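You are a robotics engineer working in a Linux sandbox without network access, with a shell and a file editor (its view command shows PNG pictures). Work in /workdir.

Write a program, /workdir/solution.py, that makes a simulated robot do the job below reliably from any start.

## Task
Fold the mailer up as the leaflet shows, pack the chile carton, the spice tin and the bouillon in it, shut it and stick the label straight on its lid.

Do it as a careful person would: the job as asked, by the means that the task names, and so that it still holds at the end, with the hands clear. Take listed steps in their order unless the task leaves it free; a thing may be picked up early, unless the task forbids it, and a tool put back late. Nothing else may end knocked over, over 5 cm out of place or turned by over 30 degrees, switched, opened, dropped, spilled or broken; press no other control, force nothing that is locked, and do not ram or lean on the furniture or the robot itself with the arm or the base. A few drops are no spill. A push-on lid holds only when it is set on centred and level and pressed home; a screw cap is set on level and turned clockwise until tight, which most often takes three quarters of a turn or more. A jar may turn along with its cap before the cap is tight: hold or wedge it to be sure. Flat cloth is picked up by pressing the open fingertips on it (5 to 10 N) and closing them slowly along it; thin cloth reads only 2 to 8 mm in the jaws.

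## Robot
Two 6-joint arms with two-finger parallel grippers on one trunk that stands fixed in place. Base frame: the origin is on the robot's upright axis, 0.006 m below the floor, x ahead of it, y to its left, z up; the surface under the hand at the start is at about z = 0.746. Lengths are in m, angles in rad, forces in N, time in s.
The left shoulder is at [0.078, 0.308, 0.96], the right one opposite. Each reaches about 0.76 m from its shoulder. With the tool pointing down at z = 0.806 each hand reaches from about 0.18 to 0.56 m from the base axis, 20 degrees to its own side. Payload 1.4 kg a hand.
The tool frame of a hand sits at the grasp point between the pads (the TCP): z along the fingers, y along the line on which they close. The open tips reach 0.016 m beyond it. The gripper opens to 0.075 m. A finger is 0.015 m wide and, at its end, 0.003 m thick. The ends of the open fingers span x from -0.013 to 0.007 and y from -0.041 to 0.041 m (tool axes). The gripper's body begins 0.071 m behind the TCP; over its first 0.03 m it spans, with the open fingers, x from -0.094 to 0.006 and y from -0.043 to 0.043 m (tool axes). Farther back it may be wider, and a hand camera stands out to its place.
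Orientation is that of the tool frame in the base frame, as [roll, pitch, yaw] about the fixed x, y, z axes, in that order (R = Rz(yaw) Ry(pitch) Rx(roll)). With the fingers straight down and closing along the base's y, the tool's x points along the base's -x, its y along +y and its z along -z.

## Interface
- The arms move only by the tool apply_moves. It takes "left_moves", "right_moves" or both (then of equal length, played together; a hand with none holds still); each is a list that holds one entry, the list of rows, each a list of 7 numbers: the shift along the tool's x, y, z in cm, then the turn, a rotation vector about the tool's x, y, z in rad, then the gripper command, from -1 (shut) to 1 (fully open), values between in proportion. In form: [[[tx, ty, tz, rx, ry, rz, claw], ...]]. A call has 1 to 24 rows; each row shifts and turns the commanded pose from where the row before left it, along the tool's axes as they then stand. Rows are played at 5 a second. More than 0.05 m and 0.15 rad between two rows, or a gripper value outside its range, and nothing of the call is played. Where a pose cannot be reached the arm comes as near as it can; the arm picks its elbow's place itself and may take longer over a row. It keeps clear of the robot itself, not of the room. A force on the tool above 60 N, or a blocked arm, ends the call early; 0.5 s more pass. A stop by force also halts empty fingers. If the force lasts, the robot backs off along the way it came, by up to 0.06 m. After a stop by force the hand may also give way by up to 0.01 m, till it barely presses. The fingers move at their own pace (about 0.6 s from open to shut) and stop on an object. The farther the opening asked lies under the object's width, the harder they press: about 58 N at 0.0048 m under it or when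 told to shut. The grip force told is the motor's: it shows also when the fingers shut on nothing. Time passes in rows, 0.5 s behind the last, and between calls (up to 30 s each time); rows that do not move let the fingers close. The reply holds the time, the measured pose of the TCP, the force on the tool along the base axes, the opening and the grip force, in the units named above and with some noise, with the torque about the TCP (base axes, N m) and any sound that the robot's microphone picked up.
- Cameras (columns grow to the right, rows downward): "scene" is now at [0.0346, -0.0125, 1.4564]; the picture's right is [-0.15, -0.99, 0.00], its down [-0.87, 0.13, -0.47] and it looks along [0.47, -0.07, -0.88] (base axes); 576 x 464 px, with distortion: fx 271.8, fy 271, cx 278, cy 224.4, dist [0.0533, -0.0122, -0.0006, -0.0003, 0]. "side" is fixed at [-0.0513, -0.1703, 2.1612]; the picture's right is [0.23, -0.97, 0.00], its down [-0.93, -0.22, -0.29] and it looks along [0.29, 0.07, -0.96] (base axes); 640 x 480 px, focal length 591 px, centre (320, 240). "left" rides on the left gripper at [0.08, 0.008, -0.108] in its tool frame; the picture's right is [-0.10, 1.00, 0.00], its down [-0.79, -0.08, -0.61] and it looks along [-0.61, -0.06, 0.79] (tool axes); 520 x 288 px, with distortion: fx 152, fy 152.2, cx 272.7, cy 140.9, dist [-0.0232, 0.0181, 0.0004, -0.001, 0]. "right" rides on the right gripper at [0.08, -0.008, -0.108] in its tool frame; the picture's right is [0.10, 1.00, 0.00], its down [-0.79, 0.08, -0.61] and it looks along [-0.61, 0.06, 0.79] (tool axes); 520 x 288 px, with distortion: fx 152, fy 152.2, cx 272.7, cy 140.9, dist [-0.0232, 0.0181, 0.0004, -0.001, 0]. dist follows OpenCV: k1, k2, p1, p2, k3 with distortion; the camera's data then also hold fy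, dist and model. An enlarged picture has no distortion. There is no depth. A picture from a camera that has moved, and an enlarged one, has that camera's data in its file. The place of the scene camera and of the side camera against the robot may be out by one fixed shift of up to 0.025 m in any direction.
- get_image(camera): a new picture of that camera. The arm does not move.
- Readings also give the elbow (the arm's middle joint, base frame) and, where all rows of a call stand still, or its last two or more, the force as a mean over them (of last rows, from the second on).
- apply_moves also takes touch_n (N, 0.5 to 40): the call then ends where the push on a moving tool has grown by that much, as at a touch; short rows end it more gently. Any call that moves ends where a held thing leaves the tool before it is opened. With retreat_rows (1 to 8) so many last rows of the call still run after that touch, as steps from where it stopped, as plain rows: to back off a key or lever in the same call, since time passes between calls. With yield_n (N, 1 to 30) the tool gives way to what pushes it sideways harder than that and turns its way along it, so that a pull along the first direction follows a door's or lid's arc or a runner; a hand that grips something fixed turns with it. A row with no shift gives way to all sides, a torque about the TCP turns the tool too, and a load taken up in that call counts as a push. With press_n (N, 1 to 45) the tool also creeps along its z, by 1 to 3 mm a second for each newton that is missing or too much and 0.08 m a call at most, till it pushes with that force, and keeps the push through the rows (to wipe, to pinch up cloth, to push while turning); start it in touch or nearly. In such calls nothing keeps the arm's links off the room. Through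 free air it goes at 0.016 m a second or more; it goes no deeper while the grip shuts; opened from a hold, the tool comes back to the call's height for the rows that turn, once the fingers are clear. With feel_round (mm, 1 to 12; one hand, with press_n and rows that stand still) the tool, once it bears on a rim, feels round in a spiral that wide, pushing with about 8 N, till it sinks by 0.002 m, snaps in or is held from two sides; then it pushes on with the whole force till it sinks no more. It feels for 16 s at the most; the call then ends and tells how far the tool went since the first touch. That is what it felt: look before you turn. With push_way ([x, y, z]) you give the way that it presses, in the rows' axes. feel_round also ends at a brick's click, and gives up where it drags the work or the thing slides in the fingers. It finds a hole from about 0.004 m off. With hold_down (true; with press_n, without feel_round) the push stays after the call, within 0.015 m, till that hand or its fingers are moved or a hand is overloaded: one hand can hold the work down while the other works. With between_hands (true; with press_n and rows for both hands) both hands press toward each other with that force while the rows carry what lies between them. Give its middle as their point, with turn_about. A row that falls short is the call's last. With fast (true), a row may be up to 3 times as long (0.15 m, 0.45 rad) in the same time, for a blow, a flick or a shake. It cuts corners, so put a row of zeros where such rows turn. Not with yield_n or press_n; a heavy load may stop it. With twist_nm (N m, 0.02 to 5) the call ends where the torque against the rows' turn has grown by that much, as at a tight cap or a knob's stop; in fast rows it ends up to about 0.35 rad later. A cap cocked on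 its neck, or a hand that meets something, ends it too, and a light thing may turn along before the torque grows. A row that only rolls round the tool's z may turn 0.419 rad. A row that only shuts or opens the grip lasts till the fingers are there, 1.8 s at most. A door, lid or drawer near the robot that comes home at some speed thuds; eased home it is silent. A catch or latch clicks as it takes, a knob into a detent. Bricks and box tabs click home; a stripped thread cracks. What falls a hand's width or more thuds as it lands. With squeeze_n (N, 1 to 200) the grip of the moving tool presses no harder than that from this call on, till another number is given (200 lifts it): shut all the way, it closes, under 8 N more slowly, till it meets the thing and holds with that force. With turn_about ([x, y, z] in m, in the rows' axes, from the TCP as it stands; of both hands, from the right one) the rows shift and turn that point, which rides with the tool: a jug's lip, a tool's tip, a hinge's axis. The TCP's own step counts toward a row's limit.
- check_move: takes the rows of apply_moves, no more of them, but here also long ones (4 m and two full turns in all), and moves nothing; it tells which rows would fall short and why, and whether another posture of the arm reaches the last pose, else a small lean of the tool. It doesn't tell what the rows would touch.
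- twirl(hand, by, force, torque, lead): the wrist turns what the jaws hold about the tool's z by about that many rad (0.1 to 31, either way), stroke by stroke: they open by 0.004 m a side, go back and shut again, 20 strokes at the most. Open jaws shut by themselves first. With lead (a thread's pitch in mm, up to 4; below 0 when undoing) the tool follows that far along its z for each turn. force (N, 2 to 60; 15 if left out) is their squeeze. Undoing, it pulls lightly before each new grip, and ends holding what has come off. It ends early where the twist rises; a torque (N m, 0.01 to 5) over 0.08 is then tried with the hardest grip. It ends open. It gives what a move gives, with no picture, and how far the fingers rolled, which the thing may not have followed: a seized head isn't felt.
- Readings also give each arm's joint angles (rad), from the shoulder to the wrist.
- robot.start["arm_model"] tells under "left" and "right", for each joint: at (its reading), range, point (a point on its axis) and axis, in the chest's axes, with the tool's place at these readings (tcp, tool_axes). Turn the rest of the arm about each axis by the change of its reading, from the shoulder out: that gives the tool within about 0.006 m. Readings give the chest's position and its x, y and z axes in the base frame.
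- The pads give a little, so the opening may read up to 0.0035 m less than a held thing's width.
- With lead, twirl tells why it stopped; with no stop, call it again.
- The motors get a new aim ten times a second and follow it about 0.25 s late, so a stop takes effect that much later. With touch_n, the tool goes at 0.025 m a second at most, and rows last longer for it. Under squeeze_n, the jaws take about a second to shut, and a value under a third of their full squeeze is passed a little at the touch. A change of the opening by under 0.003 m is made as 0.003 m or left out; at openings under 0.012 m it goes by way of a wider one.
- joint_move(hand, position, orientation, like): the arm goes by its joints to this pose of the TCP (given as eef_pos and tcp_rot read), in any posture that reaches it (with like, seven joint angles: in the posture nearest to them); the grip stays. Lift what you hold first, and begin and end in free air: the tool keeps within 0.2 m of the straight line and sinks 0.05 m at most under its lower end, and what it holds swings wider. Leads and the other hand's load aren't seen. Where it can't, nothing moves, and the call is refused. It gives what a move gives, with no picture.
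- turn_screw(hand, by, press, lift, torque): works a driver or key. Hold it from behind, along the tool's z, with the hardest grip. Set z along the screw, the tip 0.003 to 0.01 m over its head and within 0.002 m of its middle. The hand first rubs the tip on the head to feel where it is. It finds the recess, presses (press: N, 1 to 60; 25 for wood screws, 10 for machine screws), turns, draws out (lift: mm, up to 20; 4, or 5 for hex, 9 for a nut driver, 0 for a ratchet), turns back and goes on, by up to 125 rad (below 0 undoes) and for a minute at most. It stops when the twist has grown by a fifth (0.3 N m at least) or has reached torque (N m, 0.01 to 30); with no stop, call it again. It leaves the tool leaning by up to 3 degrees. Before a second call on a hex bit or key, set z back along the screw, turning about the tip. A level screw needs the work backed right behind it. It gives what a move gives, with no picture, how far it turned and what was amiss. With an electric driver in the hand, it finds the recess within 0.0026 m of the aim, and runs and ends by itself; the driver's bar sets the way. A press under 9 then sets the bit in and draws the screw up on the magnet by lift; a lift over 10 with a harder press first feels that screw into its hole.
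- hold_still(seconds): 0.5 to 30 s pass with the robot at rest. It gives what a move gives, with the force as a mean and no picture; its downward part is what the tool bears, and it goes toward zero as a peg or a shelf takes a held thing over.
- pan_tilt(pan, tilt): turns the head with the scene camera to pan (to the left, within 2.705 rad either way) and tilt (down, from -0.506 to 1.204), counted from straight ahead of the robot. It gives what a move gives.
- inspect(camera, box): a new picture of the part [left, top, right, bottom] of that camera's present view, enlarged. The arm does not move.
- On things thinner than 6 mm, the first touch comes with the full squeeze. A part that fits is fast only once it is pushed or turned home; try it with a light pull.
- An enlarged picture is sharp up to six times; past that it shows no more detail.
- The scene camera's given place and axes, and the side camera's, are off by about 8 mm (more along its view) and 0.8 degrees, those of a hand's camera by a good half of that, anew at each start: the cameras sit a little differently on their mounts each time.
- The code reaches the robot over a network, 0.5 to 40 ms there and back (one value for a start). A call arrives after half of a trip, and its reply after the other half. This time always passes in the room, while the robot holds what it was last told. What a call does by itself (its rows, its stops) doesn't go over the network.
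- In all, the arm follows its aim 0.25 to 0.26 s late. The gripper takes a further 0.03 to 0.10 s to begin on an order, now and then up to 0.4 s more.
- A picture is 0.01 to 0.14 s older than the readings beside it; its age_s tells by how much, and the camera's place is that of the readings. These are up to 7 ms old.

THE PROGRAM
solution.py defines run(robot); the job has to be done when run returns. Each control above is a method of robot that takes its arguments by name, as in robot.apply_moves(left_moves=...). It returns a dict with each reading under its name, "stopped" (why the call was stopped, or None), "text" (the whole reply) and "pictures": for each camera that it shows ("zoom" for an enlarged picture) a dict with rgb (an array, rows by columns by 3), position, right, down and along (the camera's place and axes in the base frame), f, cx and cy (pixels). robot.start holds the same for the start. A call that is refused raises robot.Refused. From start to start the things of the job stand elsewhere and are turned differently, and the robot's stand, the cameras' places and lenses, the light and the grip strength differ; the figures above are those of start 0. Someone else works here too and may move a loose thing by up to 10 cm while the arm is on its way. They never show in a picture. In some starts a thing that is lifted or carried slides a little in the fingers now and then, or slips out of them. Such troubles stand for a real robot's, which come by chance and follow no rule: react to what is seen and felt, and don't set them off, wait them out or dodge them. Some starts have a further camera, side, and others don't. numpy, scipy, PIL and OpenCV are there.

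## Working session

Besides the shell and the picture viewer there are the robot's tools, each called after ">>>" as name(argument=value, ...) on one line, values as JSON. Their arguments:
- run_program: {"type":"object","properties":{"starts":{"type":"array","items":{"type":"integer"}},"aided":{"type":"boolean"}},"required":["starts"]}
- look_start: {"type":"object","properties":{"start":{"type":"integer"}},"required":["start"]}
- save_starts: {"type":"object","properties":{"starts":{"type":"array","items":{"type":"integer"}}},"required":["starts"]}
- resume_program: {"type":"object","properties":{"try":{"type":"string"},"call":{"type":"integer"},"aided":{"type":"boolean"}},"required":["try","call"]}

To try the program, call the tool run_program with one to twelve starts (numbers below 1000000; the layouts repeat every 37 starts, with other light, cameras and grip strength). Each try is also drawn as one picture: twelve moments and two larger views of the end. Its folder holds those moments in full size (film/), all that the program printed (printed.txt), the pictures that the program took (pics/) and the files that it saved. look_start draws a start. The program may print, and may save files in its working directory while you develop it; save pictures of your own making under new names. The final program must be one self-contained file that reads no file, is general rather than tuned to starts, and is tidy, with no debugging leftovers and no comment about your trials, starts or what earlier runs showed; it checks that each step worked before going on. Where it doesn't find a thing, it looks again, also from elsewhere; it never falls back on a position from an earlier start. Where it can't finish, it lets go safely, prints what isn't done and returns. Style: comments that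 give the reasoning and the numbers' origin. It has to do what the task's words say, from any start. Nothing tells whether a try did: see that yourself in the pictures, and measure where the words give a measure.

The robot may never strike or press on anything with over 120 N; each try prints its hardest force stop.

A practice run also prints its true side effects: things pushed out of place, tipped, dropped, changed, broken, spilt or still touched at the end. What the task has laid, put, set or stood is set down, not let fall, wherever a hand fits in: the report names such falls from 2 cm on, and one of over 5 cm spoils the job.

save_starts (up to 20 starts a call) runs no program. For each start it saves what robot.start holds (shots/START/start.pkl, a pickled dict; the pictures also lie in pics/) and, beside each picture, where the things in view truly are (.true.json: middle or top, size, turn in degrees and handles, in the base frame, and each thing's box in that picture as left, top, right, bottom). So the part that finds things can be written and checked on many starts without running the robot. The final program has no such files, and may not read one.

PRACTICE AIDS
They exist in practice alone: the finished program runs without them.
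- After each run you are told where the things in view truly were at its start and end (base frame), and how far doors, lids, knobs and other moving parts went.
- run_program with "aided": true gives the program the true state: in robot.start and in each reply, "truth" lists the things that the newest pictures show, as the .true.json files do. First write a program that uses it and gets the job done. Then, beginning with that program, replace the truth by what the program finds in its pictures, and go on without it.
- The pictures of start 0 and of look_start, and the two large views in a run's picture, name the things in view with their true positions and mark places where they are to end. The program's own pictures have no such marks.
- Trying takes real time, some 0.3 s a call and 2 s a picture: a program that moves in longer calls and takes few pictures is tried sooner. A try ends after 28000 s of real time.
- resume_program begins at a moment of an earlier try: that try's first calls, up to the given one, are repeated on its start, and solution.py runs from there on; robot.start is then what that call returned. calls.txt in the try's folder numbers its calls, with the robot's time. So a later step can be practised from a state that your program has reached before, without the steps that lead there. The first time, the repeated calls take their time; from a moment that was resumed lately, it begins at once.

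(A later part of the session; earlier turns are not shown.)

```bash
cd /workdir && cat src/50_fold.py
```

```text
# ------------------------------------------------------- folding up the tray

# A crease springs back to about 0.58 of the angle at which it was held for some seconds. So each is folded to
# about 150 degrees to rest at 90. The steps below give mm and degrees in the mailer's frame, and forces in N.

class Fold(Manoeuvre):
    """A manoeuvre that is to leave some creases at these angles; the first of them at no less than `least`."""

    def __init__(self, arm, make, touch, leaves, least, play=Job.move, **free):
        super().__init__(arm, make, touch, **free)
        self.leaves, self.least, self.play, self.crease = leaves, least, play, next(iter(leaves))
        self.tries = 0
        self.secure = lambda: True      # what else has to hold


def swaying(**leans):
    """Settings for a hand's lean at the start of a manoeuvre and at its end."""
    return leans | {"last_" + name: value for name, value in leans.items()}


def swayed(arm, leans, share):
    share = np.clip(share, 0, 1)
    return leaning(arm, *((1 - share) * leans[name] + share * leans["last_" + name] for name in ("out", "back", "spin")))


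def moved(steps, shift):
    return [Step(shifted(step.pose, shift), step.push, step.opening, step.rows) for step in steps]


def pressing(x, y, force):
    """A way to hold the mailer: pressed on the table, where that is clear of the other hand's steps."""
    def hold(job, arm, beside):
        def make(x, y, out, back, spin):
            above, near, on = (job.mailer.hand((x, y, z), leaning(arm, out, back, spin)) for z in (30, 10, 3))
            return [Step(above, opening=0), Step(near, rows=2), Step(on, rows=3), Step(on, counter - force * EZ)]

        # The table's friction alone takes only about 9 N, so the hold also pulls against half of the other hand's push.
        pushes = np.array([NO_PUSH] + [step.push for step in beside if step.push is not None])
        counter = (pushes.max(0) + pushes.min(0)) * (-0.5, -0.5, 0)
        *steps, last = job.steps_for(Manoeuvre(arm, make, x=x, y=y, out=(30, 0, 55), back=(15, -15, 45), spin=(0, -90, 130)), beside)
        job.reach(arm, steps[0])
        job.move(arm, steps[1:], rest=0)
        if arm.pose[2, 3] > arm.goal[2, 3] + 0.012:
            raise Trouble("something is in the holding hand's way")
        # The robot calls a press that needs too great a lead "blocked" and lets off: then press less.
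        for less in (0, 5, 10):
            if not job.hands.move({arm: Step(last.pose, last.push + less * EZ, rows=4)}):
                break

    return hold


def fold_in_turn(job, hold, *folds):
    """Make some folds with one hand while the other holds the mailer."""
    mailer, arm = job.mailer, folds[0].arm

    def left_to_do():
        return [fold for fold in folds if mailer.angles[fold.crease] < fold.least or not fold.secure()]

    def attempt():
        making_room(job)
        todo, before, steps = left_to_do(), dict(mailer.angles), []
        for fold in todo:
            steps += job.steps_for(fold)
            mailer.angles |= fold.leaves
        mailer.angles = before
        job.steadying = job.other(arm)
        hold(job, job.steadying, steps)
        job.look_if_still()
        for fold in todo:
            first, *steps = job.steps_for(fold)
            job.reach(arm, first)
            fold.tries += 1
            fold.play(job, arm, steps)
            mailer.angles |= fold.leaves
            job.park(arm)
            if fold is not todo[-1]:
                job.look(fold.leaves)
            if fold in left_to_do():
                break

    insist(job, "fold the " + " and the ".join(fold.crease for fold in folds), lambda: not left_to_do(), attempt,
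           [name for fold in folds for name in fold.leaves], tries=3 + len(folds))


def prising(edge, force, lift, load):
    """The tip is blunt and cannot wedge under flat card. So it lifts the edge by friction and eases it down:
    the crease's own friction then keeps the edge a good mm off the table, which is enough for the tip."""
    return [edge.step(-6, 30), edge.step(-4, 8), edge.step(-3, -2, (0, -2)), edge.step(0, -2, (force, -1)),
            edge.step(0, 0, (force, 0.5), rows=2), edge.step(lift ** 2 / 200, lift, (force, load), rows=6),
            edge.step(0, 0.4 * lift, (force / 2, 0.5), rows=5), edge.step(-1, 0.35 * lift, rows=4),
            edge.step(-5, 0.3 * lift, rows=2), edge.step(-3, -2, (0, -2)), edge.step(0, -2, (0.75 * force, -1))]


def prise_and_fold(job, arm, steps):
    """Play the prising steps but the first, and those that follow, all shifted to where the table and the edge were felt."""
    job.move(arm, steps[:3])
    # Going on from where the tip has stuck leaves no force along the edge, which would make it slide off.
    stuck = arm.pose[:3, 3] - arm.goal[:3, 3] - 1.8 * MM * EZ
    job.move(arm, moved(steps[3:5], stuck))
    inward = unit(steps[2].push * (1, 1, 0))
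    felt = np.clip(stuck[2], -2 * MM, 1.5 * MM) * EZ + np.clip(stuck @ inward - 2 * MM, -4 * MM, 0) * inward
    job.move(arm, moved(steps[5:6], (stuck + felt) / 2) + moved(steps[6:10], felt), rest=0)
    job.move(arm, moved(steps[10:13], felt), rest=0)
    job.move(arm, moved(steps[13:], felt))


def front_wall_lift(job):
    def make(x, ramp, lean):
        edge = Edge(job.mailer, (x, -129.4), EY, EX)

        def behind(angle, radius, force=5.8):
            run, rise = polar(radius, angle)
            return edge.step(63 - run, rise, polar(force, np.interp(angle, (0, 25, 60, 150), (0, 32, 25, -60))),
                             np.interp(angle, (60, 100), (ramp, 10)), np.interp(angle, (25, 100), (0, lean)),
                             folds={"front wall": angle})

        # A first bend of 25 degrees leaves the edge 5 mm up, for a better purchase. Past 145 the ears would buckle.
        now = job.mailer.angles["front wall"]
        if now < 25:
            steps = prising(edge, 8.5, 9, 1.5) + [behind(0, 62), behind(10, 61), behind(25, 60), behind(12, 62, 3), behind(3, 64, 0)]
        else:
            steps = moved([behind(now - 20, 75, 0)], 0.02 * EZ)
        steps += [behind(angle, np.interp(angle, (0, 60), (60, 50))) for angle in (0, 10, 25, 40, 55, 70, 90, 110, 128) if angle > now - 25]
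        fold.play = prise_and_fold if now < 25 else Job.move
        return steps + behind(144, 50).held(15) + [behind(115, 50, 3), behind(90, 50, 0), behind(57, 50, 0)]

    fold = Fold(job.right, make, {"front wall": 40}, {"front wall": 83, "left front ear": -5, "right front ear": -5}, 76,
                x=(50, 20, 85), ramp=(22, 12, 24), lean=(25, 0, 35))
    return fold


def by_front_wall(job, arm, beside):
    """A way to hold the mailer once its front wall is up; this also sets that wall upright."""
    def make(x, lean):
        above, on = (on_front_wall(job.mailer, arm, x, lean, radius) for radius in (85, 36))
        return [Step(above, opening=0.03), Step(on), Step(on_front_wall(job.mailer, arm, x, lean, 36, 90), -15 * EZ, 0.003)]

    above, on, down = job.steps_for(Manoeuvre(arm, make, {"front wall": 50, "lid": 0}, x=(25, 0, 65), lean=(20, 0, 38)), beside)
    job.reach(arm, above)
    job.move(arm, [on], rest=0)
    job.grip(arm, 35)
    job.move(arm, [Step(shifted(down.pose, (arm.pose - on.pose)[:3, 3]), down.push, rows=3)])
    job.mailer.angles["front wall"] = 90


def blank_tipping(job, place):
    """Lift the blank's left side by its front wall, draw it to a place and set it down."""
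    mailer = job.mailer

    def make(x, lean):
        def at(pose, **more):
            return on_front_wall(Mailer(pose, mailer.angles), job.right, x, lean, **more)

        hinge = frame(pos=(0.2, 0, 0))
        tipped = hinge @ frame(turn(EY, 11 * DEG)) @ inverse(hinge)
        return [Step(at(mailer.pose, radius=85), opening=0.04), Step(at(mailer.pose), rows=3),
                Step(at(mailer.pose @ tipped), opening=0, rows=5), Step(at(place @ tipped)),
                Step(at(place, angle=78), rows=6), Step(at(place, angle=78), opening=0.04, rows=3), Step(at(place, radius=85, angle=78))]

    return Manoeuvre(job.right, make, {"front wall": 40}, x=(30, 25, 60), lean=(15, 0, 35))


def under_lid(mailer, back, ahead, down=0.4, load=1.0, out=0):
    """The left fingers under the lid, with the back wall at some angle. The wing's crease is weak, so they level
    out and slide on from the wing as soon as the lid is high enough."""
    folds = {"back wall": back, "lid": load * np.interp(back, (0, 31, 70, 125), (0, 10, 10, 4)), "left lid wing": 25 * load * (back < 60)}
    lid = mailer.folded(folds)["lid"]
    x, depth = np.interp(back, (0, 12, 25, 50), (-118, -108, -80, -70)), np.interp(back, (12, 50), (10, 5))
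    y = np.interp(back, (70, 125), (205, 135))      # at last by its crease, or it would bend down on the front wall
    at = carry(lid, np.array([x, y, -depth]) * MM) / MM
    at[2] = max(at[2], 7)
    push = mailer.way(350 / (y - 66.5) * load * min(1, back / 31) * lid[:3, 2])
    rot = pointing((*polar(1, ahead), -np.interp(back, (0, 12, 25, 40, 80, 125), (0.57, 0.3, 0.05, 0, 0.1, down))), -EY)
    return Step(mailer.hand(at - (*polar(out, ahead), 0), rot), push, 0, folds=folds)


def lid_lift(job):
    def make(ahead):
        near = under_lid(job.mailer, 0, ahead, load=0, out=45)
        return (moved([near], 0.03 * EZ) + [near] + [under_lid(job.mailer, back, ahead, load=load) for back, load in (
            (0, 1), (6, 1), (12, 1), (20, 1), (40, 1), (55, 1), (70, 1), (55, 0.5), (38, 0))] + [under_lid(job.mailer, 28, ahead, load=0, out=100)])

    return Manoeuvre(job.left, make, {"left lid wing": 120, "lid": 40}, ahead=(10, 0, 35))


def start_back_wall(job):
    """The back wall has no free edge, so it is raised by the lid's left wing. To let the left fingers under that,
    the right hand tips the blank up, and meanwhile draws it to where the rest is done. It lets go only once
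    they have levelled out: the wing would slide off sloping ones."""
    making_room(job)
    tipping = job.steps_for(blank_tipping(job, job.work_place))
    job.reach(job.right, tipping[0])
    job.look_if_still()
    job.move(job.right, tipping[1:2])
    job.grip(job.right, 30)
    job.move(job.right, tipping[2:4])
    job.mailer.pose, job.steadying = job.work_place, job.right
    lift = lid_lift(job)
    steps = job.steps_for(lift)
    job.reach(job.left, steps[0])
    job.move(job.left, steps[1:3])
    job.move(job.left, steps[3:6])
    job.move(job.right, tipping[4:])
    job.right.holding = False
    pressing((0, -40, 50), (10, -15, 30), 22)(job, job.right, steps[5:])
    job.mailer.angles |= steps[5].folds
    job.look()
    job.move(job.left, lift.steps()[6:])
    job.mailer.angles |= {"back wall": 33, "lid": 0, "left lid wing": 10}


def back_wall_push(job):
    def make(ahead, last_ahead, down):
        def at(back, **more):
            return under_lid(job.mailer, back, np.interp(back, (50, 110), (ahead, last_ahead)), down, **more)

        now = job.mailer.angles["back wall"]
        steps = moved([at(now - 7, load=0, out=out) for out in (100, 0)], 0)
        steps += [at(back, load=min((back - now) / 35, 1)) for back in (55, 70, 85, 100, 115, 130) if back > now]
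        return steps + at(148).held(15) + [at(120, load=0.7), at(105, load=0.4), at(90, load=0.2), at(73, load=0), at(73, load=0, out=100)]

    return Fold(job.left, make, {"left lid wing": 120, "lid": 40}, {"back wall": 83, "lid": 0, "left back ear": -5, "right back ear": -5},
                76, ahead=(10, 0, 35), last_ahead=(-10, -25, 15), down=(0.5, 0.2, 0.9))


def ear_push(job, arm, end):
    """Push an ear round with the shut fingers; `end` is -1 at the front wall and 1 at the back wall.
    The push is low and far out: higher up it would tip the wall, till the ear's corner locked on the card below."""
    mailer, name = job.mailer, f"{arm.side} {'front' if end < 0 else 'back'} ear"

    def make(**leans):
        def behind(angle, force=0.0, up=0):
            ear = mailer.folded({name: angle})[name]
            at = carry(ear, np.array([arm.sign * 151, end * 88, -6]) * MM) / MM
            return Step(mailer.hand(at + up * EZ, swayed(arm, leans, angle / 155)), mailer.way(force * ear[:3, 2]), 0,
                        folds={name: max(angle, now)})

        now = mailer.angles[name]
        *pushes, last = (behind(angle, 1.4) for angle in np.linspace(now, 157, 7))
        return [behind(now - 25, up=55), behind(now - 25), *pushes, *last.held(4), behind(118), behind(76), behind(76, up=55)]

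    return Fold(arm, make, {f"{arm.side} front ear": 60, f"{arm.side} back ear": 60, name: 3}, {name: 90}, 72,
                **swaying(out=(20, 0, 55), back=(10, -25, 35), spin=(0, -90, 130)))


def back_wall_nudge(job, arm):
    """Folding the ears has drawn the back wall outward, which lifts them too high for the side walls to close over
    them. A folded crease stays where it is put within some degrees, so a nudge at the top sets it upright again."""
    mailer = job.mailer

    def make(x, out, back, spin):
        def behind(angle, load=0, up=0):
            folds = {"back wall": max(angle, now), "lid": 14 * load, "tuck flap": 4 * load}
            at = carry(mailer.folded(folds | {"back wall": angle})["tuck flap"], np.array([arm.sign * x, 298, -6]) * MM) / MM
            return Step(mailer.hand(at + up * EZ, leaning(arm, out, back, spin)), mailer.way(-0.55 * load * EY), 0, 2, folds)

        now = mailer.angles["back wall"]
        clear = min(now, 85) - 5
        return [behind(clear, up=35), behind(clear), *behind(93 + 3 * fold.tries, 1).held(1), behind(clear), behind(clear, up=35)]

    def play(job, arm, steps):
        job.move(arm, steps)
        fold.least -= 3     # what a nudge cannot give has to do

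    fold = Fold(arm, make, {"tuck flap": 35}, {"back wall": 87}, 86, play, x=(72, 40, 74), out=(40, 0, 70), back=(10, -15, 40), spin=(0, -90, 130))
    return fold


def side_folds(arm, outer, rolled):
    return {arm.side + " outer wall": outer, arm.side + " wall top": rolled / 2, arm.side + " inner wall": rolled / 2}


def on_inner_wall(outer, rolled, along):
    """Where (mm out and up) a point on the inner wall's back is, so far from its crease, and the wall's heading."""
    heading = outer + rolled
    return (103.3, 0) + np.sum([polar(63, outer), polar(6.9, outer + rolled / 2), polar(along, heading),
                                polar(2.5, heading - 90)], axis=0), heading


def side_lift(job, arm):
    """Raise a side's outer wall, with the inner wall as its handle."""
    def make(y, lean):
        edge = Edge(job.mailer, (arm.sign * 234.7, y), -arm.sign * EX, -EY)

        def under(outer, load=1.0, up=0):
            rolled = 0.8 * load * min(outer, 36)
            (x, z), heading = on_inner_wall(outer, rolled, 45)
            return edge.step(234.7 - x, max(z - np.interp(heading, (10, 45), (12, 0)), 3) + up,
                             polar(2.2 * load * min(outer / 31, 1), 90 - heading), np.clip(105 - heading, 10, 45),
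                             np.interp(outer, (0, 60), (0, lean)), 1, side_folds(arm, outer, rolled))

        return (prising(edge, 5, 22, 0.7) + [edge.step(3, 5, (2, 1), 25)] + [under(outer) for outer in (12, 25, 40, 58, 75)]
                + under(90).held(3) + [under(72, 0.6), under(54, 0.2), under(54, 0.2, 45)])

    return Fold(arm, make, {arm.side + " inner wall": 60}, side_folds(arm, 54, 8), 30, prise_and_fold, y=(-3, -10, 10), lean=(18, 0, 35))


def side_roll(job, arm):
    """Roll an inner wall over the ears with the inner finger; the outer one comes down behind the outer wall."""
    mailer = job.mailer

    def make(y, back):
        def finger(x, z, out, opening, which):
            rot = leaning(arm, out, back)
            return mailer.hand((arm.sign * x, y, z), rot, (0, np.sign(rot[0, 1]) * arm.sign * which * opening / 2, 0))

        def over(outer, rolled, load=1.0, off=0):
            (x, z), heading = on_inner_wall(outer, rolled, np.interp(rolled, (110, 156), (46, 56)))
            x, z = np.add((x, z), polar(off, heading - 90))
            opening = min(np.interp(heading, (100, 150), (30, 72)), np.interp(heading, (180, 215), (122 if fresh else 107, 107)) - x * (heading > 140))
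            # At last the outer finger takes the sideways part of the push.
            sideways, upward = polar(load * np.interp(rolled, (0, 40, 180), (0, 2.5, 3.5)), heading + 90)
            return Step(finger(x, z, np.interp(heading, (100, 180, 240), (30, 15, 3)), opening, -1),
                        mailer.way((arm.sign * min(sideways, 0), 0, upward)), opening * MM, 2, side_folds(arm, outer, rolled))

        def behind(outer):
            x, z = np.add((103.3, 0), polar(54, outer - 3))
            return Step(finger(x, z, 42, 56, 1), NO_PUSH, 0.056, 2, side_folds(arm, outer, rolled))

        outer, top, inner = (mailer.angles[name] for name in side_folds(arm, 0, 0))
        rolled = top + inner
        fresh = rolled < 45
        if fresh:
            steps = [over(outer, rolled, 0, 20), over(outer, rolled, 0, 3), over((outer + 90) / 2, rolled + 15, 0.7)]
        else:       # it has sprung open again, and would now run into the ears if the outer wall were not set up first
            steps = [behind(angle) for angle in np.linspace(outer - 12, 92, 4)]
        steps += [over(90, angle) for angle in np.linspace(max(rolled, 30), 156, 8)]
        return steps + [Step(finger(100, z, 0, 0, 0), -force * EZ, 0.03, 3, side_folds(arm, 90, 180)) for z, force in ((12, 0), (12, 24), (90, 0))]

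    # Unless the tabs are in their slots, the outer wall springs back to about 50 degrees.
    touch = dict.fromkeys([*side_folds(arm, 0, 0), arm.side + " front ear", arm.side + " back ear"], 80)
    fold, clicks = Fold(arm, make, touch, side_folds(arm, 90, 180), 80, y=(-5, -30, 10), back=(15, 0, 30)), job.hands.clicks + 2
    fold.play = lambda job, arm, steps: roll_and_lock(job, arm, steps, clicks)
    fold.secure = lambda: job.hands.clicks >= clicks or fold.tries >= 3
    return fold


def roll_and_lock(job, arm, steps, clicks):
    """`clicks` is how many will have been heard once both tabs are home."""
    def squeeze(step, force):
        if job.hands.move({arm: step}, rest=5, squeeze_n=force):     # the robot may take the layers' snapping together for a loss
            job.hands.move({arm: step}, rest=5)

    *rolling, low, pressed, high = steps
    arm.holding = True
    job.move(arm, rolling[:-4], rest=0)
    job.move(arm, rolling[-4:], rest=0, touch_n=35)
    if arm.pose[2, 3] > arm.goal[2, 3] + 0.03:
        raise Trouble("the inner wall has caught on an ear")
    # The tabs jam on the floor 20 mm short of their slots. Pulling up and rocking the hand lifts them along.
    for out in (6, -4, 9, -6, 12, -6, 12):
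        squeeze(Step(frame(turn(job.mailer.way(EY), arm.sign * out * DEG) @ low.pose[:3, :3], low.pose[:3, 3]), 11 * EZ, 0, 3), 200)
        if arm.width < 0.0112:      # three layers of card
            # The inner wall gets the most of a downward push just as the loosening grip begins to slip.
            for force in (200, 30, 22, 16, 12, 9):
                if job.hands.clicks < clicks:
                    squeeze(Step(pressed.pose, pressed.push, rows=3), force)
            break
    job.move(arm, [Step(step.pose, NO_PUSH, arm.width + 0.02, 3) for step in (low, high)])
    arm.holding = False


def front_wall(job):
    fold_in_turn(job, pressing((0, -60, 40), (10, -10, 45), 30), front_wall_lift(job))


def back_wall(job):
    insist(job, "lift the back wall", lambda: job.mailer.angles["back wall"] > 22, lambda: start_back_wall(job), ["back wall", "left lid wing"])
    fold_in_turn(job, pressing((138, 125, 160), (0, -30, 30), 30), back_wall_push(job))


ON_FLOOR = pressing((0, -60, 60), (0, -35, 35), 20)


def ears(job):
    for arm in (job.right, job.left):
        fold_in_turn(job, ON_FLOOR, *(ear_push(job, arm, end) for end in (-1, 1)))


def sides(job):
    for arm in (job.right, job.left):
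        fold_in_turn(job, ON_FLOOR, side_lift(job, arm))
        fold_in_turn(job, by_front_wall, back_wall_nudge(job, arm), side_roll(job, arm))
        locked = side_folds(arm, 90, 180) | {f"{arm.side} {end} ear": 90 for end in ("front", "back")}
        job.mailer.angles |= locked
        job.covered |= set(locked)
```

```bash
cd /workdir && cat src/45_move.py src/47_job.py src/70_run.py
```

```text
# ------------------------------------------------------------ planned moves

NO_PUSH = np.zeros(3)


def is_firm(push):
    return push is not None and np.linalg.norm(push) > 5


class Manoeuvre:
    """Steps for one arm that depend on some settings, each (preferred, least, most), which planning may vary."""

    def __init__(self, arm, make, touch={}, **free):
        self.arm, self.make, self.touch, self.free = arm, make, touch, free
        self.settings, self.performed = None, False

    def steps(self):
        return self.make(**self.settings)


class Mover:
    """Plans and plays moves that keep clear of the room and of the other arm."""

    def __init__(self, hands, room):
        self.hands, self.room, self.mailer = hands, room, room.mailer
        self.left, self.right = hands.left, hands.right
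        self.steadying = None       # the arm that last held the mailer for the other

    def other(self, arm):
        return self.left if arm is self.right else self.right

    def balls_of(self, arm, steps=None):
        """The balls that cover an arm along some steps, or else as it stands: in its true and in its commanded postures."""
        states = [(arm.roughly(step.pose)[0], step.push) for step in steps or ()] or [(arm.aim, arm.push)]
        postures = [q for q, _ in states] + [q + arm.lead_for(q, push) for q, push in states if is_firm(push)]
        return [np.concatenate(part) for part in zip(*(arm_balls(arm, q) for q in postures))]

    def strains(self, arm, steps, touch={}, beside=None):
        """The worst strains along some steps. `beside` are steps that the other arm takes meanwhile or later."""
        other, opening, worst = self.other(arm), (arm.claw + 1) * 0.0375, {}
        others = self.balls_of(other, beside)
        swept = [flap for step in beside or () if step.folds for flap in raised_flaps(self.mailer, step.folds)]
        for step in steps:
            opening = opening if step.opening is None else step.opening
            q, margin = arm.roughly(step.pose)
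            flaps = raised_flaps(self.mailer, step.folds) + (swept if step is steps[-1] else [])
            strains = self.room.strains(arm, step.pose, q, opening, flaps, others, touch)
            if is_firm(step.push):
                # The robot checks its commanded posture, which under a firm push is well off the true one.
                strains |= self.room.body_strains(*arm_balls(arm, q + arm.lead_for(q, step.push)), others, "pushing ")
            for name, strain in (strains | {"reach": 150 * max(0.12 - margin, 0)}).items():
                worst[name] = max(worst.get(name, 0), strain)
        return worst

    def plan(self, manoeuvre, beside=None):
        """Choose a manoeuvre's settings; gives the strain that is left."""
        def cost(settings):
            return sum(self.strains(manoeuvre.arm, manoeuvre.make(**settings), manoeuvre.touch, beside).values())

        manoeuvre.settings = search(cost, manoeuvre.free, manoeuvre.settings)
        return cost(manoeuvre.settings)

    def easiest(self, manoeuvres):
        return min(((self.plan(manoeuvre), manoeuvre) for manoeuvre in manoeuvres), key=lambda planned: planned[0])

    def steps_for(self, manoeuvre, beside=None):
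        self.plan(manoeuvre, beside)
        return manoeuvre.steps()

    def rest_pose(self, arm):
        return frame(pointing(-EZ, -EX), (0.3, -arm.sign * 0.36, self.room.table + 0.2))

    def way_strains(self, arm, postures, opening):
        """The strains all along a way through some postures."""
        flaps, others = raised_flaps(self.mailer), self.balls_of(self.other(arm))
        passed = [q for a, b in zip(postures, postures[1:]) for q in np.linspace(a, b, int(np.abs(b - a).max() / 0.06) + 2)]
        poses = [arm.chain.pose(q + arm.offsets) @ TIP for q in passed]
        lowest = min(poses[0][2, 3], poses[-1][2, 3], self.room.table + 0.04) - 5 * MM
        return np.array([max(lowest - pose[2, 3], 0) / MM + sum(self.room.strains(arm, pose, q, opening, flaps, others, load=arm.load).values())
                         for pose, q in zip(poses, passed)])

    def clear_way(self, arm, pose, opening):
        """The postures to pass on the way to a pose. Plain ways are tried first, then ways over random places near
        both ends, and then the best one is varied, till no part of it is tighter than its ends."""
        def allowed(q):
            return np.clip(q, *(arm.chain.limits + (0.12, -0.12)).T)

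        def aside(at, back=0.09, shift=(0, 0, 0)):
            return allowed(arm.roughly(shifted(at @ frame(pos=-back * EZ), shift))[0])

        def anywhere(at):
            return aside(at, random.uniform(0, 0.12), random.uniform((-0.08, -0.1, 0), (0.03, 0.1, 0.12)))

        def ways():
            yield from ([], [aside(pose)], [aside(here)], [aside(here), aside(pose)], [aside(here), home, aside(pose)])
            yield from ([anywhere(here), *[home][:count % 2], anywhere(pose)] for count in range(20))
            yield from ([allowed(q + random.normal(0, 0.15, 6) * (random.random() < 0.6)) for q in best or [home]] for _ in range(80))

        here, home, random = arm.goal, arm.roughly(self.rest_pose(arm))[0], np.random.default_rng(0)
        least, best = np.inf, None
        for way in (way for way in ways() if all(arm.chain.solve(arm.chain.pose(q))[1] > 0.05 for q in way)):
            strains = self.way_strains(arm, [arm.aim, *way, arm.roughly(pose)[0]], opening)
            if strains @ strains < least:
                least, best = strains @ strains, way
                if np.all(strains < 2 + np.maximum(np.minimum.accumulate(strains), np.minimum.accumulate(strains[::-1])[::-1])):
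                    break
        return best

    def travel(self, arm, pose, opening=None, rest=0):
        """Go through free air to a pose."""
        way = self.clear_way(arm, pose, max(arm.width, (arm.claw + 1) * 0.0375, opening or 0))
        self.move(arm, [Step(via, opening=opening) for via in (*map(arm.true_pose, way), pose)], pace=0.04, by_joints=True, rest=rest)

    def reach(self, arm, step):
        self.travel(arm, step.pose, step.opening, rest=1)
        if np.linalg.norm(arm.pose[:3, 3] - arm.goal[:3, 3]) > 0.015:
            raise Trouble(f"something is in the {arm.side} hand's way")

    def parked(self, arm):
        return np.allclose(arm.goal, self.rest_pose(arm), atol=0.03)

    def park(self, *arms):
        for arm in arms:
            if not self.parked(arm):
                self.travel(arm, self.rest_pose(arm))

    def withdraw(self, *arms):
        """Let off any push, let go, lift the fingers and park; a hand that holds the mailer down goes last."""
        for arm in sorted(arms, key=lambda arm: arm is self.steadying):
            if not self.parked(arm):
                opened = [Step(arm.goal, opening=arm.width + 0.028, rows=4)] * arm.holding
                lifted = Step(shifted(arm.goal, (0.085 if arm.holding else 0.03) * EZ), rows=2)
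                self.hands.move({arm: [Step(arm.goal, NO_PUSH, rows=3), *opened, lifted]}, rest=0)
                self.park(arm)
            arm.holding = False

    def move_both(self, paths, **options):
        if min(arm.roughly(step.pose)[1] for arm, steps in paths.items() for step in steps) < -0.08:
            raise Trouble("that is out of reach")
        stopped = self.hands.move(paths, **options)
        if stopped:
            self.room.caution += 5 * MM * ("meet" in stopped or "reach" in stopped)
            raise Trouble(stopped)

    def move(self, arm, steps, **options):
        self.move_both({arm: steps}, **options)

    def perform(self, manoeuvre):
        first, *steps = self.steps_for(manoeuvre)
        self.reach(manoeuvre.arm, first)
        self.move(manoeuvre.arm, steps, rest=0)
        manoeuvre.performed = True
        self.park(manoeuvre.arm)

    def grip(self, arm, force):
        arm.claw, arm.holding = -1.0, True
        self.move(arm, [Step(arm.goal, rows=5)], squeeze_n=force)

    def wait(self, seconds):
        self.hands.robot.hold_still(seconds=seconds)


# ---------------------------------------------- keeping track of the things

ROUGH_TABLE = 0.742     # from the robot's description, to about 0.01 m; the calibration measures it


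class Job(Mover):
    """Moves the arms, and keeps up what is known of the mailer and of the things around it."""

    def __init__(self, robot):
        super().__init__(Hands(robot), Room(Mailer(frame(pos=ROUGH_TABLE * EZ)), ROUGH_TABLE))
        self.eyes = Eyes(self.hands, self.room)
        self.covered = set()        # creases that no longer show
        self.work_place = None      # the pose in which the blank is to be folded

    def lookouts(self):
        """Cameras to look with (None is the head's): as they stand, and then with each hand somewhere else."""
        yield from (None, self.left, self.right)
        for shift in ((0.02, 0.2, 0), (0.14, -0.04, 0), (-0.02, -0.1, 0.03)):
            for arm in (self.left, self.right):
                self.travel(arm, shifted(self.rest_pose(arm), np.multiply(shift, (1, arm.sign, 1))))
                yield from (None, arm)

    def recheck(self, name, camera=None, thing=None):
        """Look closely where a thing is thought to be, and tell whether it is there; None if that place is hidden."""
        thing = thing or self.room.things[name]
        view = self.eyes.view(camera, thing.corners(0.03), [name])
        if name in PACKS:
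            shown, (match, pose) = share_shown(view, thing), fit_pack(view, name, thing)
        else:
            shown, (match, pose) = share_shown(view, thing.label()), fit_feeder(view, thing)
        found = bool(match > (0.75 if name in PACKS else 0.87)) if shown > 0.6 else None
        if found:
            self.room.things[name] = type(thing)(pose, 2 * thing.half)
        return found

    def has_moved(self, name, camera=None, within=0.01):
        before = self.room.things[name].corners()
        return self.recheck(name, camera) is False or np.abs(self.room.things[name].corners() - before).max() > within

    def update(self, name):
        if self.recheck(name) is False:
            self.find(name)
            self.park(self.left, self.right)

    def find(self, name):
        """Find a pack or the feeder, wherever it is."""
        if name in self.room.things and self.recheck(name):
            return
        for camera in self.lookouts():
            view = self.eyes.view(camera, wanted=[name])
            score, thing = seek_pack(view, self.room.table, name, PACKS[name]) if name in PACKS else seek_feeder(view, self.room.table)
            if score > 0.25 and self.recheck(name, camera, thing):
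                return
        raise Trouble(f"the {name} is not to be seen")

    def find_leaflet(self):
        """It only has to be kept clear of: if it does not show, it is not where the hands work."""
        sightings = []
        for camera in (None, self.right):
            view = self.eyes.view(camera, wanted=["leaflet"])
            view.open *= 1 - cv2.dilate(view.paint(self.mailer.looks(view.pose[:3, 3])), np.ones((9, 9)))
            sightings.append(seek_leaflet(view, self.room.table))
        score, leaflet = max(sightings, key=lambda sighting: sighting[0])
        if score > 0.33:
            self.room.things["leaflet"] = leaflet

    def look(self, expected={}):
        """Measure the mailer's place and creases. `expected` are the angles of those that were just worked."""
        mailer = self.mailer
        mailer.angles |= expected
        standing = {flap.name for flap in raised_flaps(mailer)} | set(expected)
        creases = [name for name in PANELS if name in standing - self.covered and "wall top" not in name]
        for _ in range(3):
            view = self.eyes.view(points=around(mailer.corners(), 0.03))
            match, seen = fit_mailer(view, mailer, creases, [name for name in creases if name in expected])
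            if match > 0.85:
                mailer.pose, mailer.angles = seen.pose, seen.angles
                return
            mailer.pose = seek_mailer(self.eyes.view(), mailer, (place_of(mailer.pose), (0.15, 0.15, 60 * DEG)))[1]
        raise Trouble("the mailer does not look as it should")

    def look_if_still(self):
        """Look again once a hand has arrived: someone may have moved the mailer meanwhile."""
        before = self.mailer.pose
        self.look()
        if np.linalg.norm(place_of(inverse(before) @ self.mailer.pose) * (1, 1, 0.1)) > 0.012:
            raise Trouble("the mailer has moved")


def insist(job, what, done, act, creases=(), tries=3):
    """Do a step, and again as long as the pictures do not show it done. `creases` are those that it may move."""
    for _ in range(tries):
        if done():
            return
        try:
            act()
        except Trouble as trouble:
            print(f"While trying to {what}: {trouble}.")
        job.withdraw(job.left, job.right)
        job.look({name: job.mailer.angles[name] for name in creases})
    if not done():
        raise Trouble(f"could not {what}")


def survey(job):
    """Find everything roughly, with the hands out of the view."""
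    job.hands.move({arm: Step(job.rest_pose(arm), opening=0) for arm in (job.left, job.right)}, pace=0.04, by_joints=True)
    job.hands.robot.pan_tilt(pan=0, tilt=1.05)
    job.wait(1)
    for camera in job.lookouts():
        score, job.mailer.pose = seek_mailer(job.eyes.view(camera), job.mailer, ANYWHERE)
        if score > 0.65:
            break
    else:
        raise Trouble("the flat mailer is not to be seen")
    job.find_leaflet()
    job.find("label feeder")
    job.park(job.left, job.right)


def viewing_poses(job, arm, count):
    """Poses of a hand, as varied as those it will work in, from which its camera sees much of the blank's outline."""
    random, poses = np.random.default_rng(1), []
    outline, view = carry(job.mailer.pose, EDGE_POINTS), job.eyes.view(arm)
    for _ in range(4000):
        along = np.multiply(random.uniform((-0.5, -0.4, -1), (0.8, 1, -1)), (1, arm.sign, 1))
        at = random.uniform((0.27, -0.24, 0.065), (0.54, 0.03, 0.13)) * (1, arm.sign, 1) + job.mailer.pose[:3, 3] * (0, 0.6, 1)
        pose = frame(pointing(along, turn(EZ, arm.sign * random.uniform(-1.2, 2.4)) @ -EX), at)
        shown = view.shows(view.project(outline, pose @ arm.mount), 10) & (np.linalg.norm(outline - at, axis=1) < 0.32)
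        if shown.sum() > 130 and sum(job.strains(arm, [Step(pose)]).values()) == 0:
            poses.append(pose)
        if len(poses) == count:
            break
    return poses


def photograph_blank(job, arm):
    """Shots of the blank for fit_errors, and where the fingers' end shows in them."""
    poses, shots, views, correction = viewing_poses(job, arm, 18), [], [], NO_MOVE
    while poses:
        job.travel(arm, poses.pop(np.argmin([np.abs(arm.roughly(pose)[0] - arm.aim).max() for pose in poses])), rest=2)
        view = job.eyes.view(arm)
        view.pose = view.told @ correction
        views.append(view)
        spread = locate_camera(view, job.mailer)
        if spread is not None:
            correction = inverse(view.told) @ view.pose
            shots.append((arm, arm.q, arm.way, inverse(job.mailer.pose) @ view.pose, spread))
    job.park(arm)
    if len(shots) < 10:
        raise Trouble(f"the {arm.side} camera does not show the flat mailer clearly")
    corner = np.array([5.5, 0, -0.5]) * MM      # the fingers' foremost point as the camera sees them
    return shots, (corner, view.ray(finger_apex(views, view.project(corner, arm.mount))))


def calibrate(job):
    """The fingertips are up to 20 mm from where they are read, and the card's edge is 3 mm high. So the flat blank serves
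    as a pattern to measure the errors of both arms and of the head's camera."""
    mailer, arms = job.mailer, (job.left, job.right)
    job.look()
    before = mailer.corners()
    taken = {arm: photograph_blank(job, arm) for arm in arms}
    job.look()
    if np.abs(mailer.corners() - before).max() > 2 * MM:
        raise Trouble("the mailer was moved while it served as a pattern")
    measured = fit_errors([shot for arm in arms for shot in taken[arm][0]], mailer.pose, {arm: taken[arm][1] for arm in arms})
    mailer.pose, job.eyes.fix = measured, measured @ inverse(mailer.pose) @ job.eyes.fix
    for arm in arms:
        arm.goal = arm.true_pose(arm.aim, arm.way)
    view = job.eyes.view(points=around(mailer.corners(), 0.02))
    if locate_camera(view, mailer) is None:
        raise Trouble("the head's camera does not show the flat mailer clearly")
    job.eyes.fix = view.pose @ inverse(job.eyes.whole["scene"].told)
    job.room.table, job.room.slack = mailer.pose[2, 3] - CARD / 2, 0


def getting_ready(job):
    survey(job)
    insist(job, "measure the arms' errors", lambda: job.room.slack == 0, lambda: calibrate(job))
    job.find_leaflet()
    for name in ("label feeder", *PACKS):
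        job.find(name)
    job.park(job.left, job.right)


# ------------------------------------------------------------- the whole job

STAGES = {"finding the things": getting_ready, "the front wall": front_wall, "the back wall": back_wall, "the ears": ears,
          "the side walls": sides, "packing": packing, "the lid's flaps": lid_flaps, "shutting the lid": shutting, "the label": labelling}


def run(robot):
    job, todo = Job(robot), dict(STAGES)
    try:
        for name, stage in STAGES.items():
            stage(job)
            del todo[name]
    except (Trouble, robot.Refused) as trouble:
        print(f"Giving up: {trouble}. Not done: {', '.join(todo)}.")
    for arm in (job.left, job.right):
        with suppress(Trouble):
            job.withdraw(arm)
```

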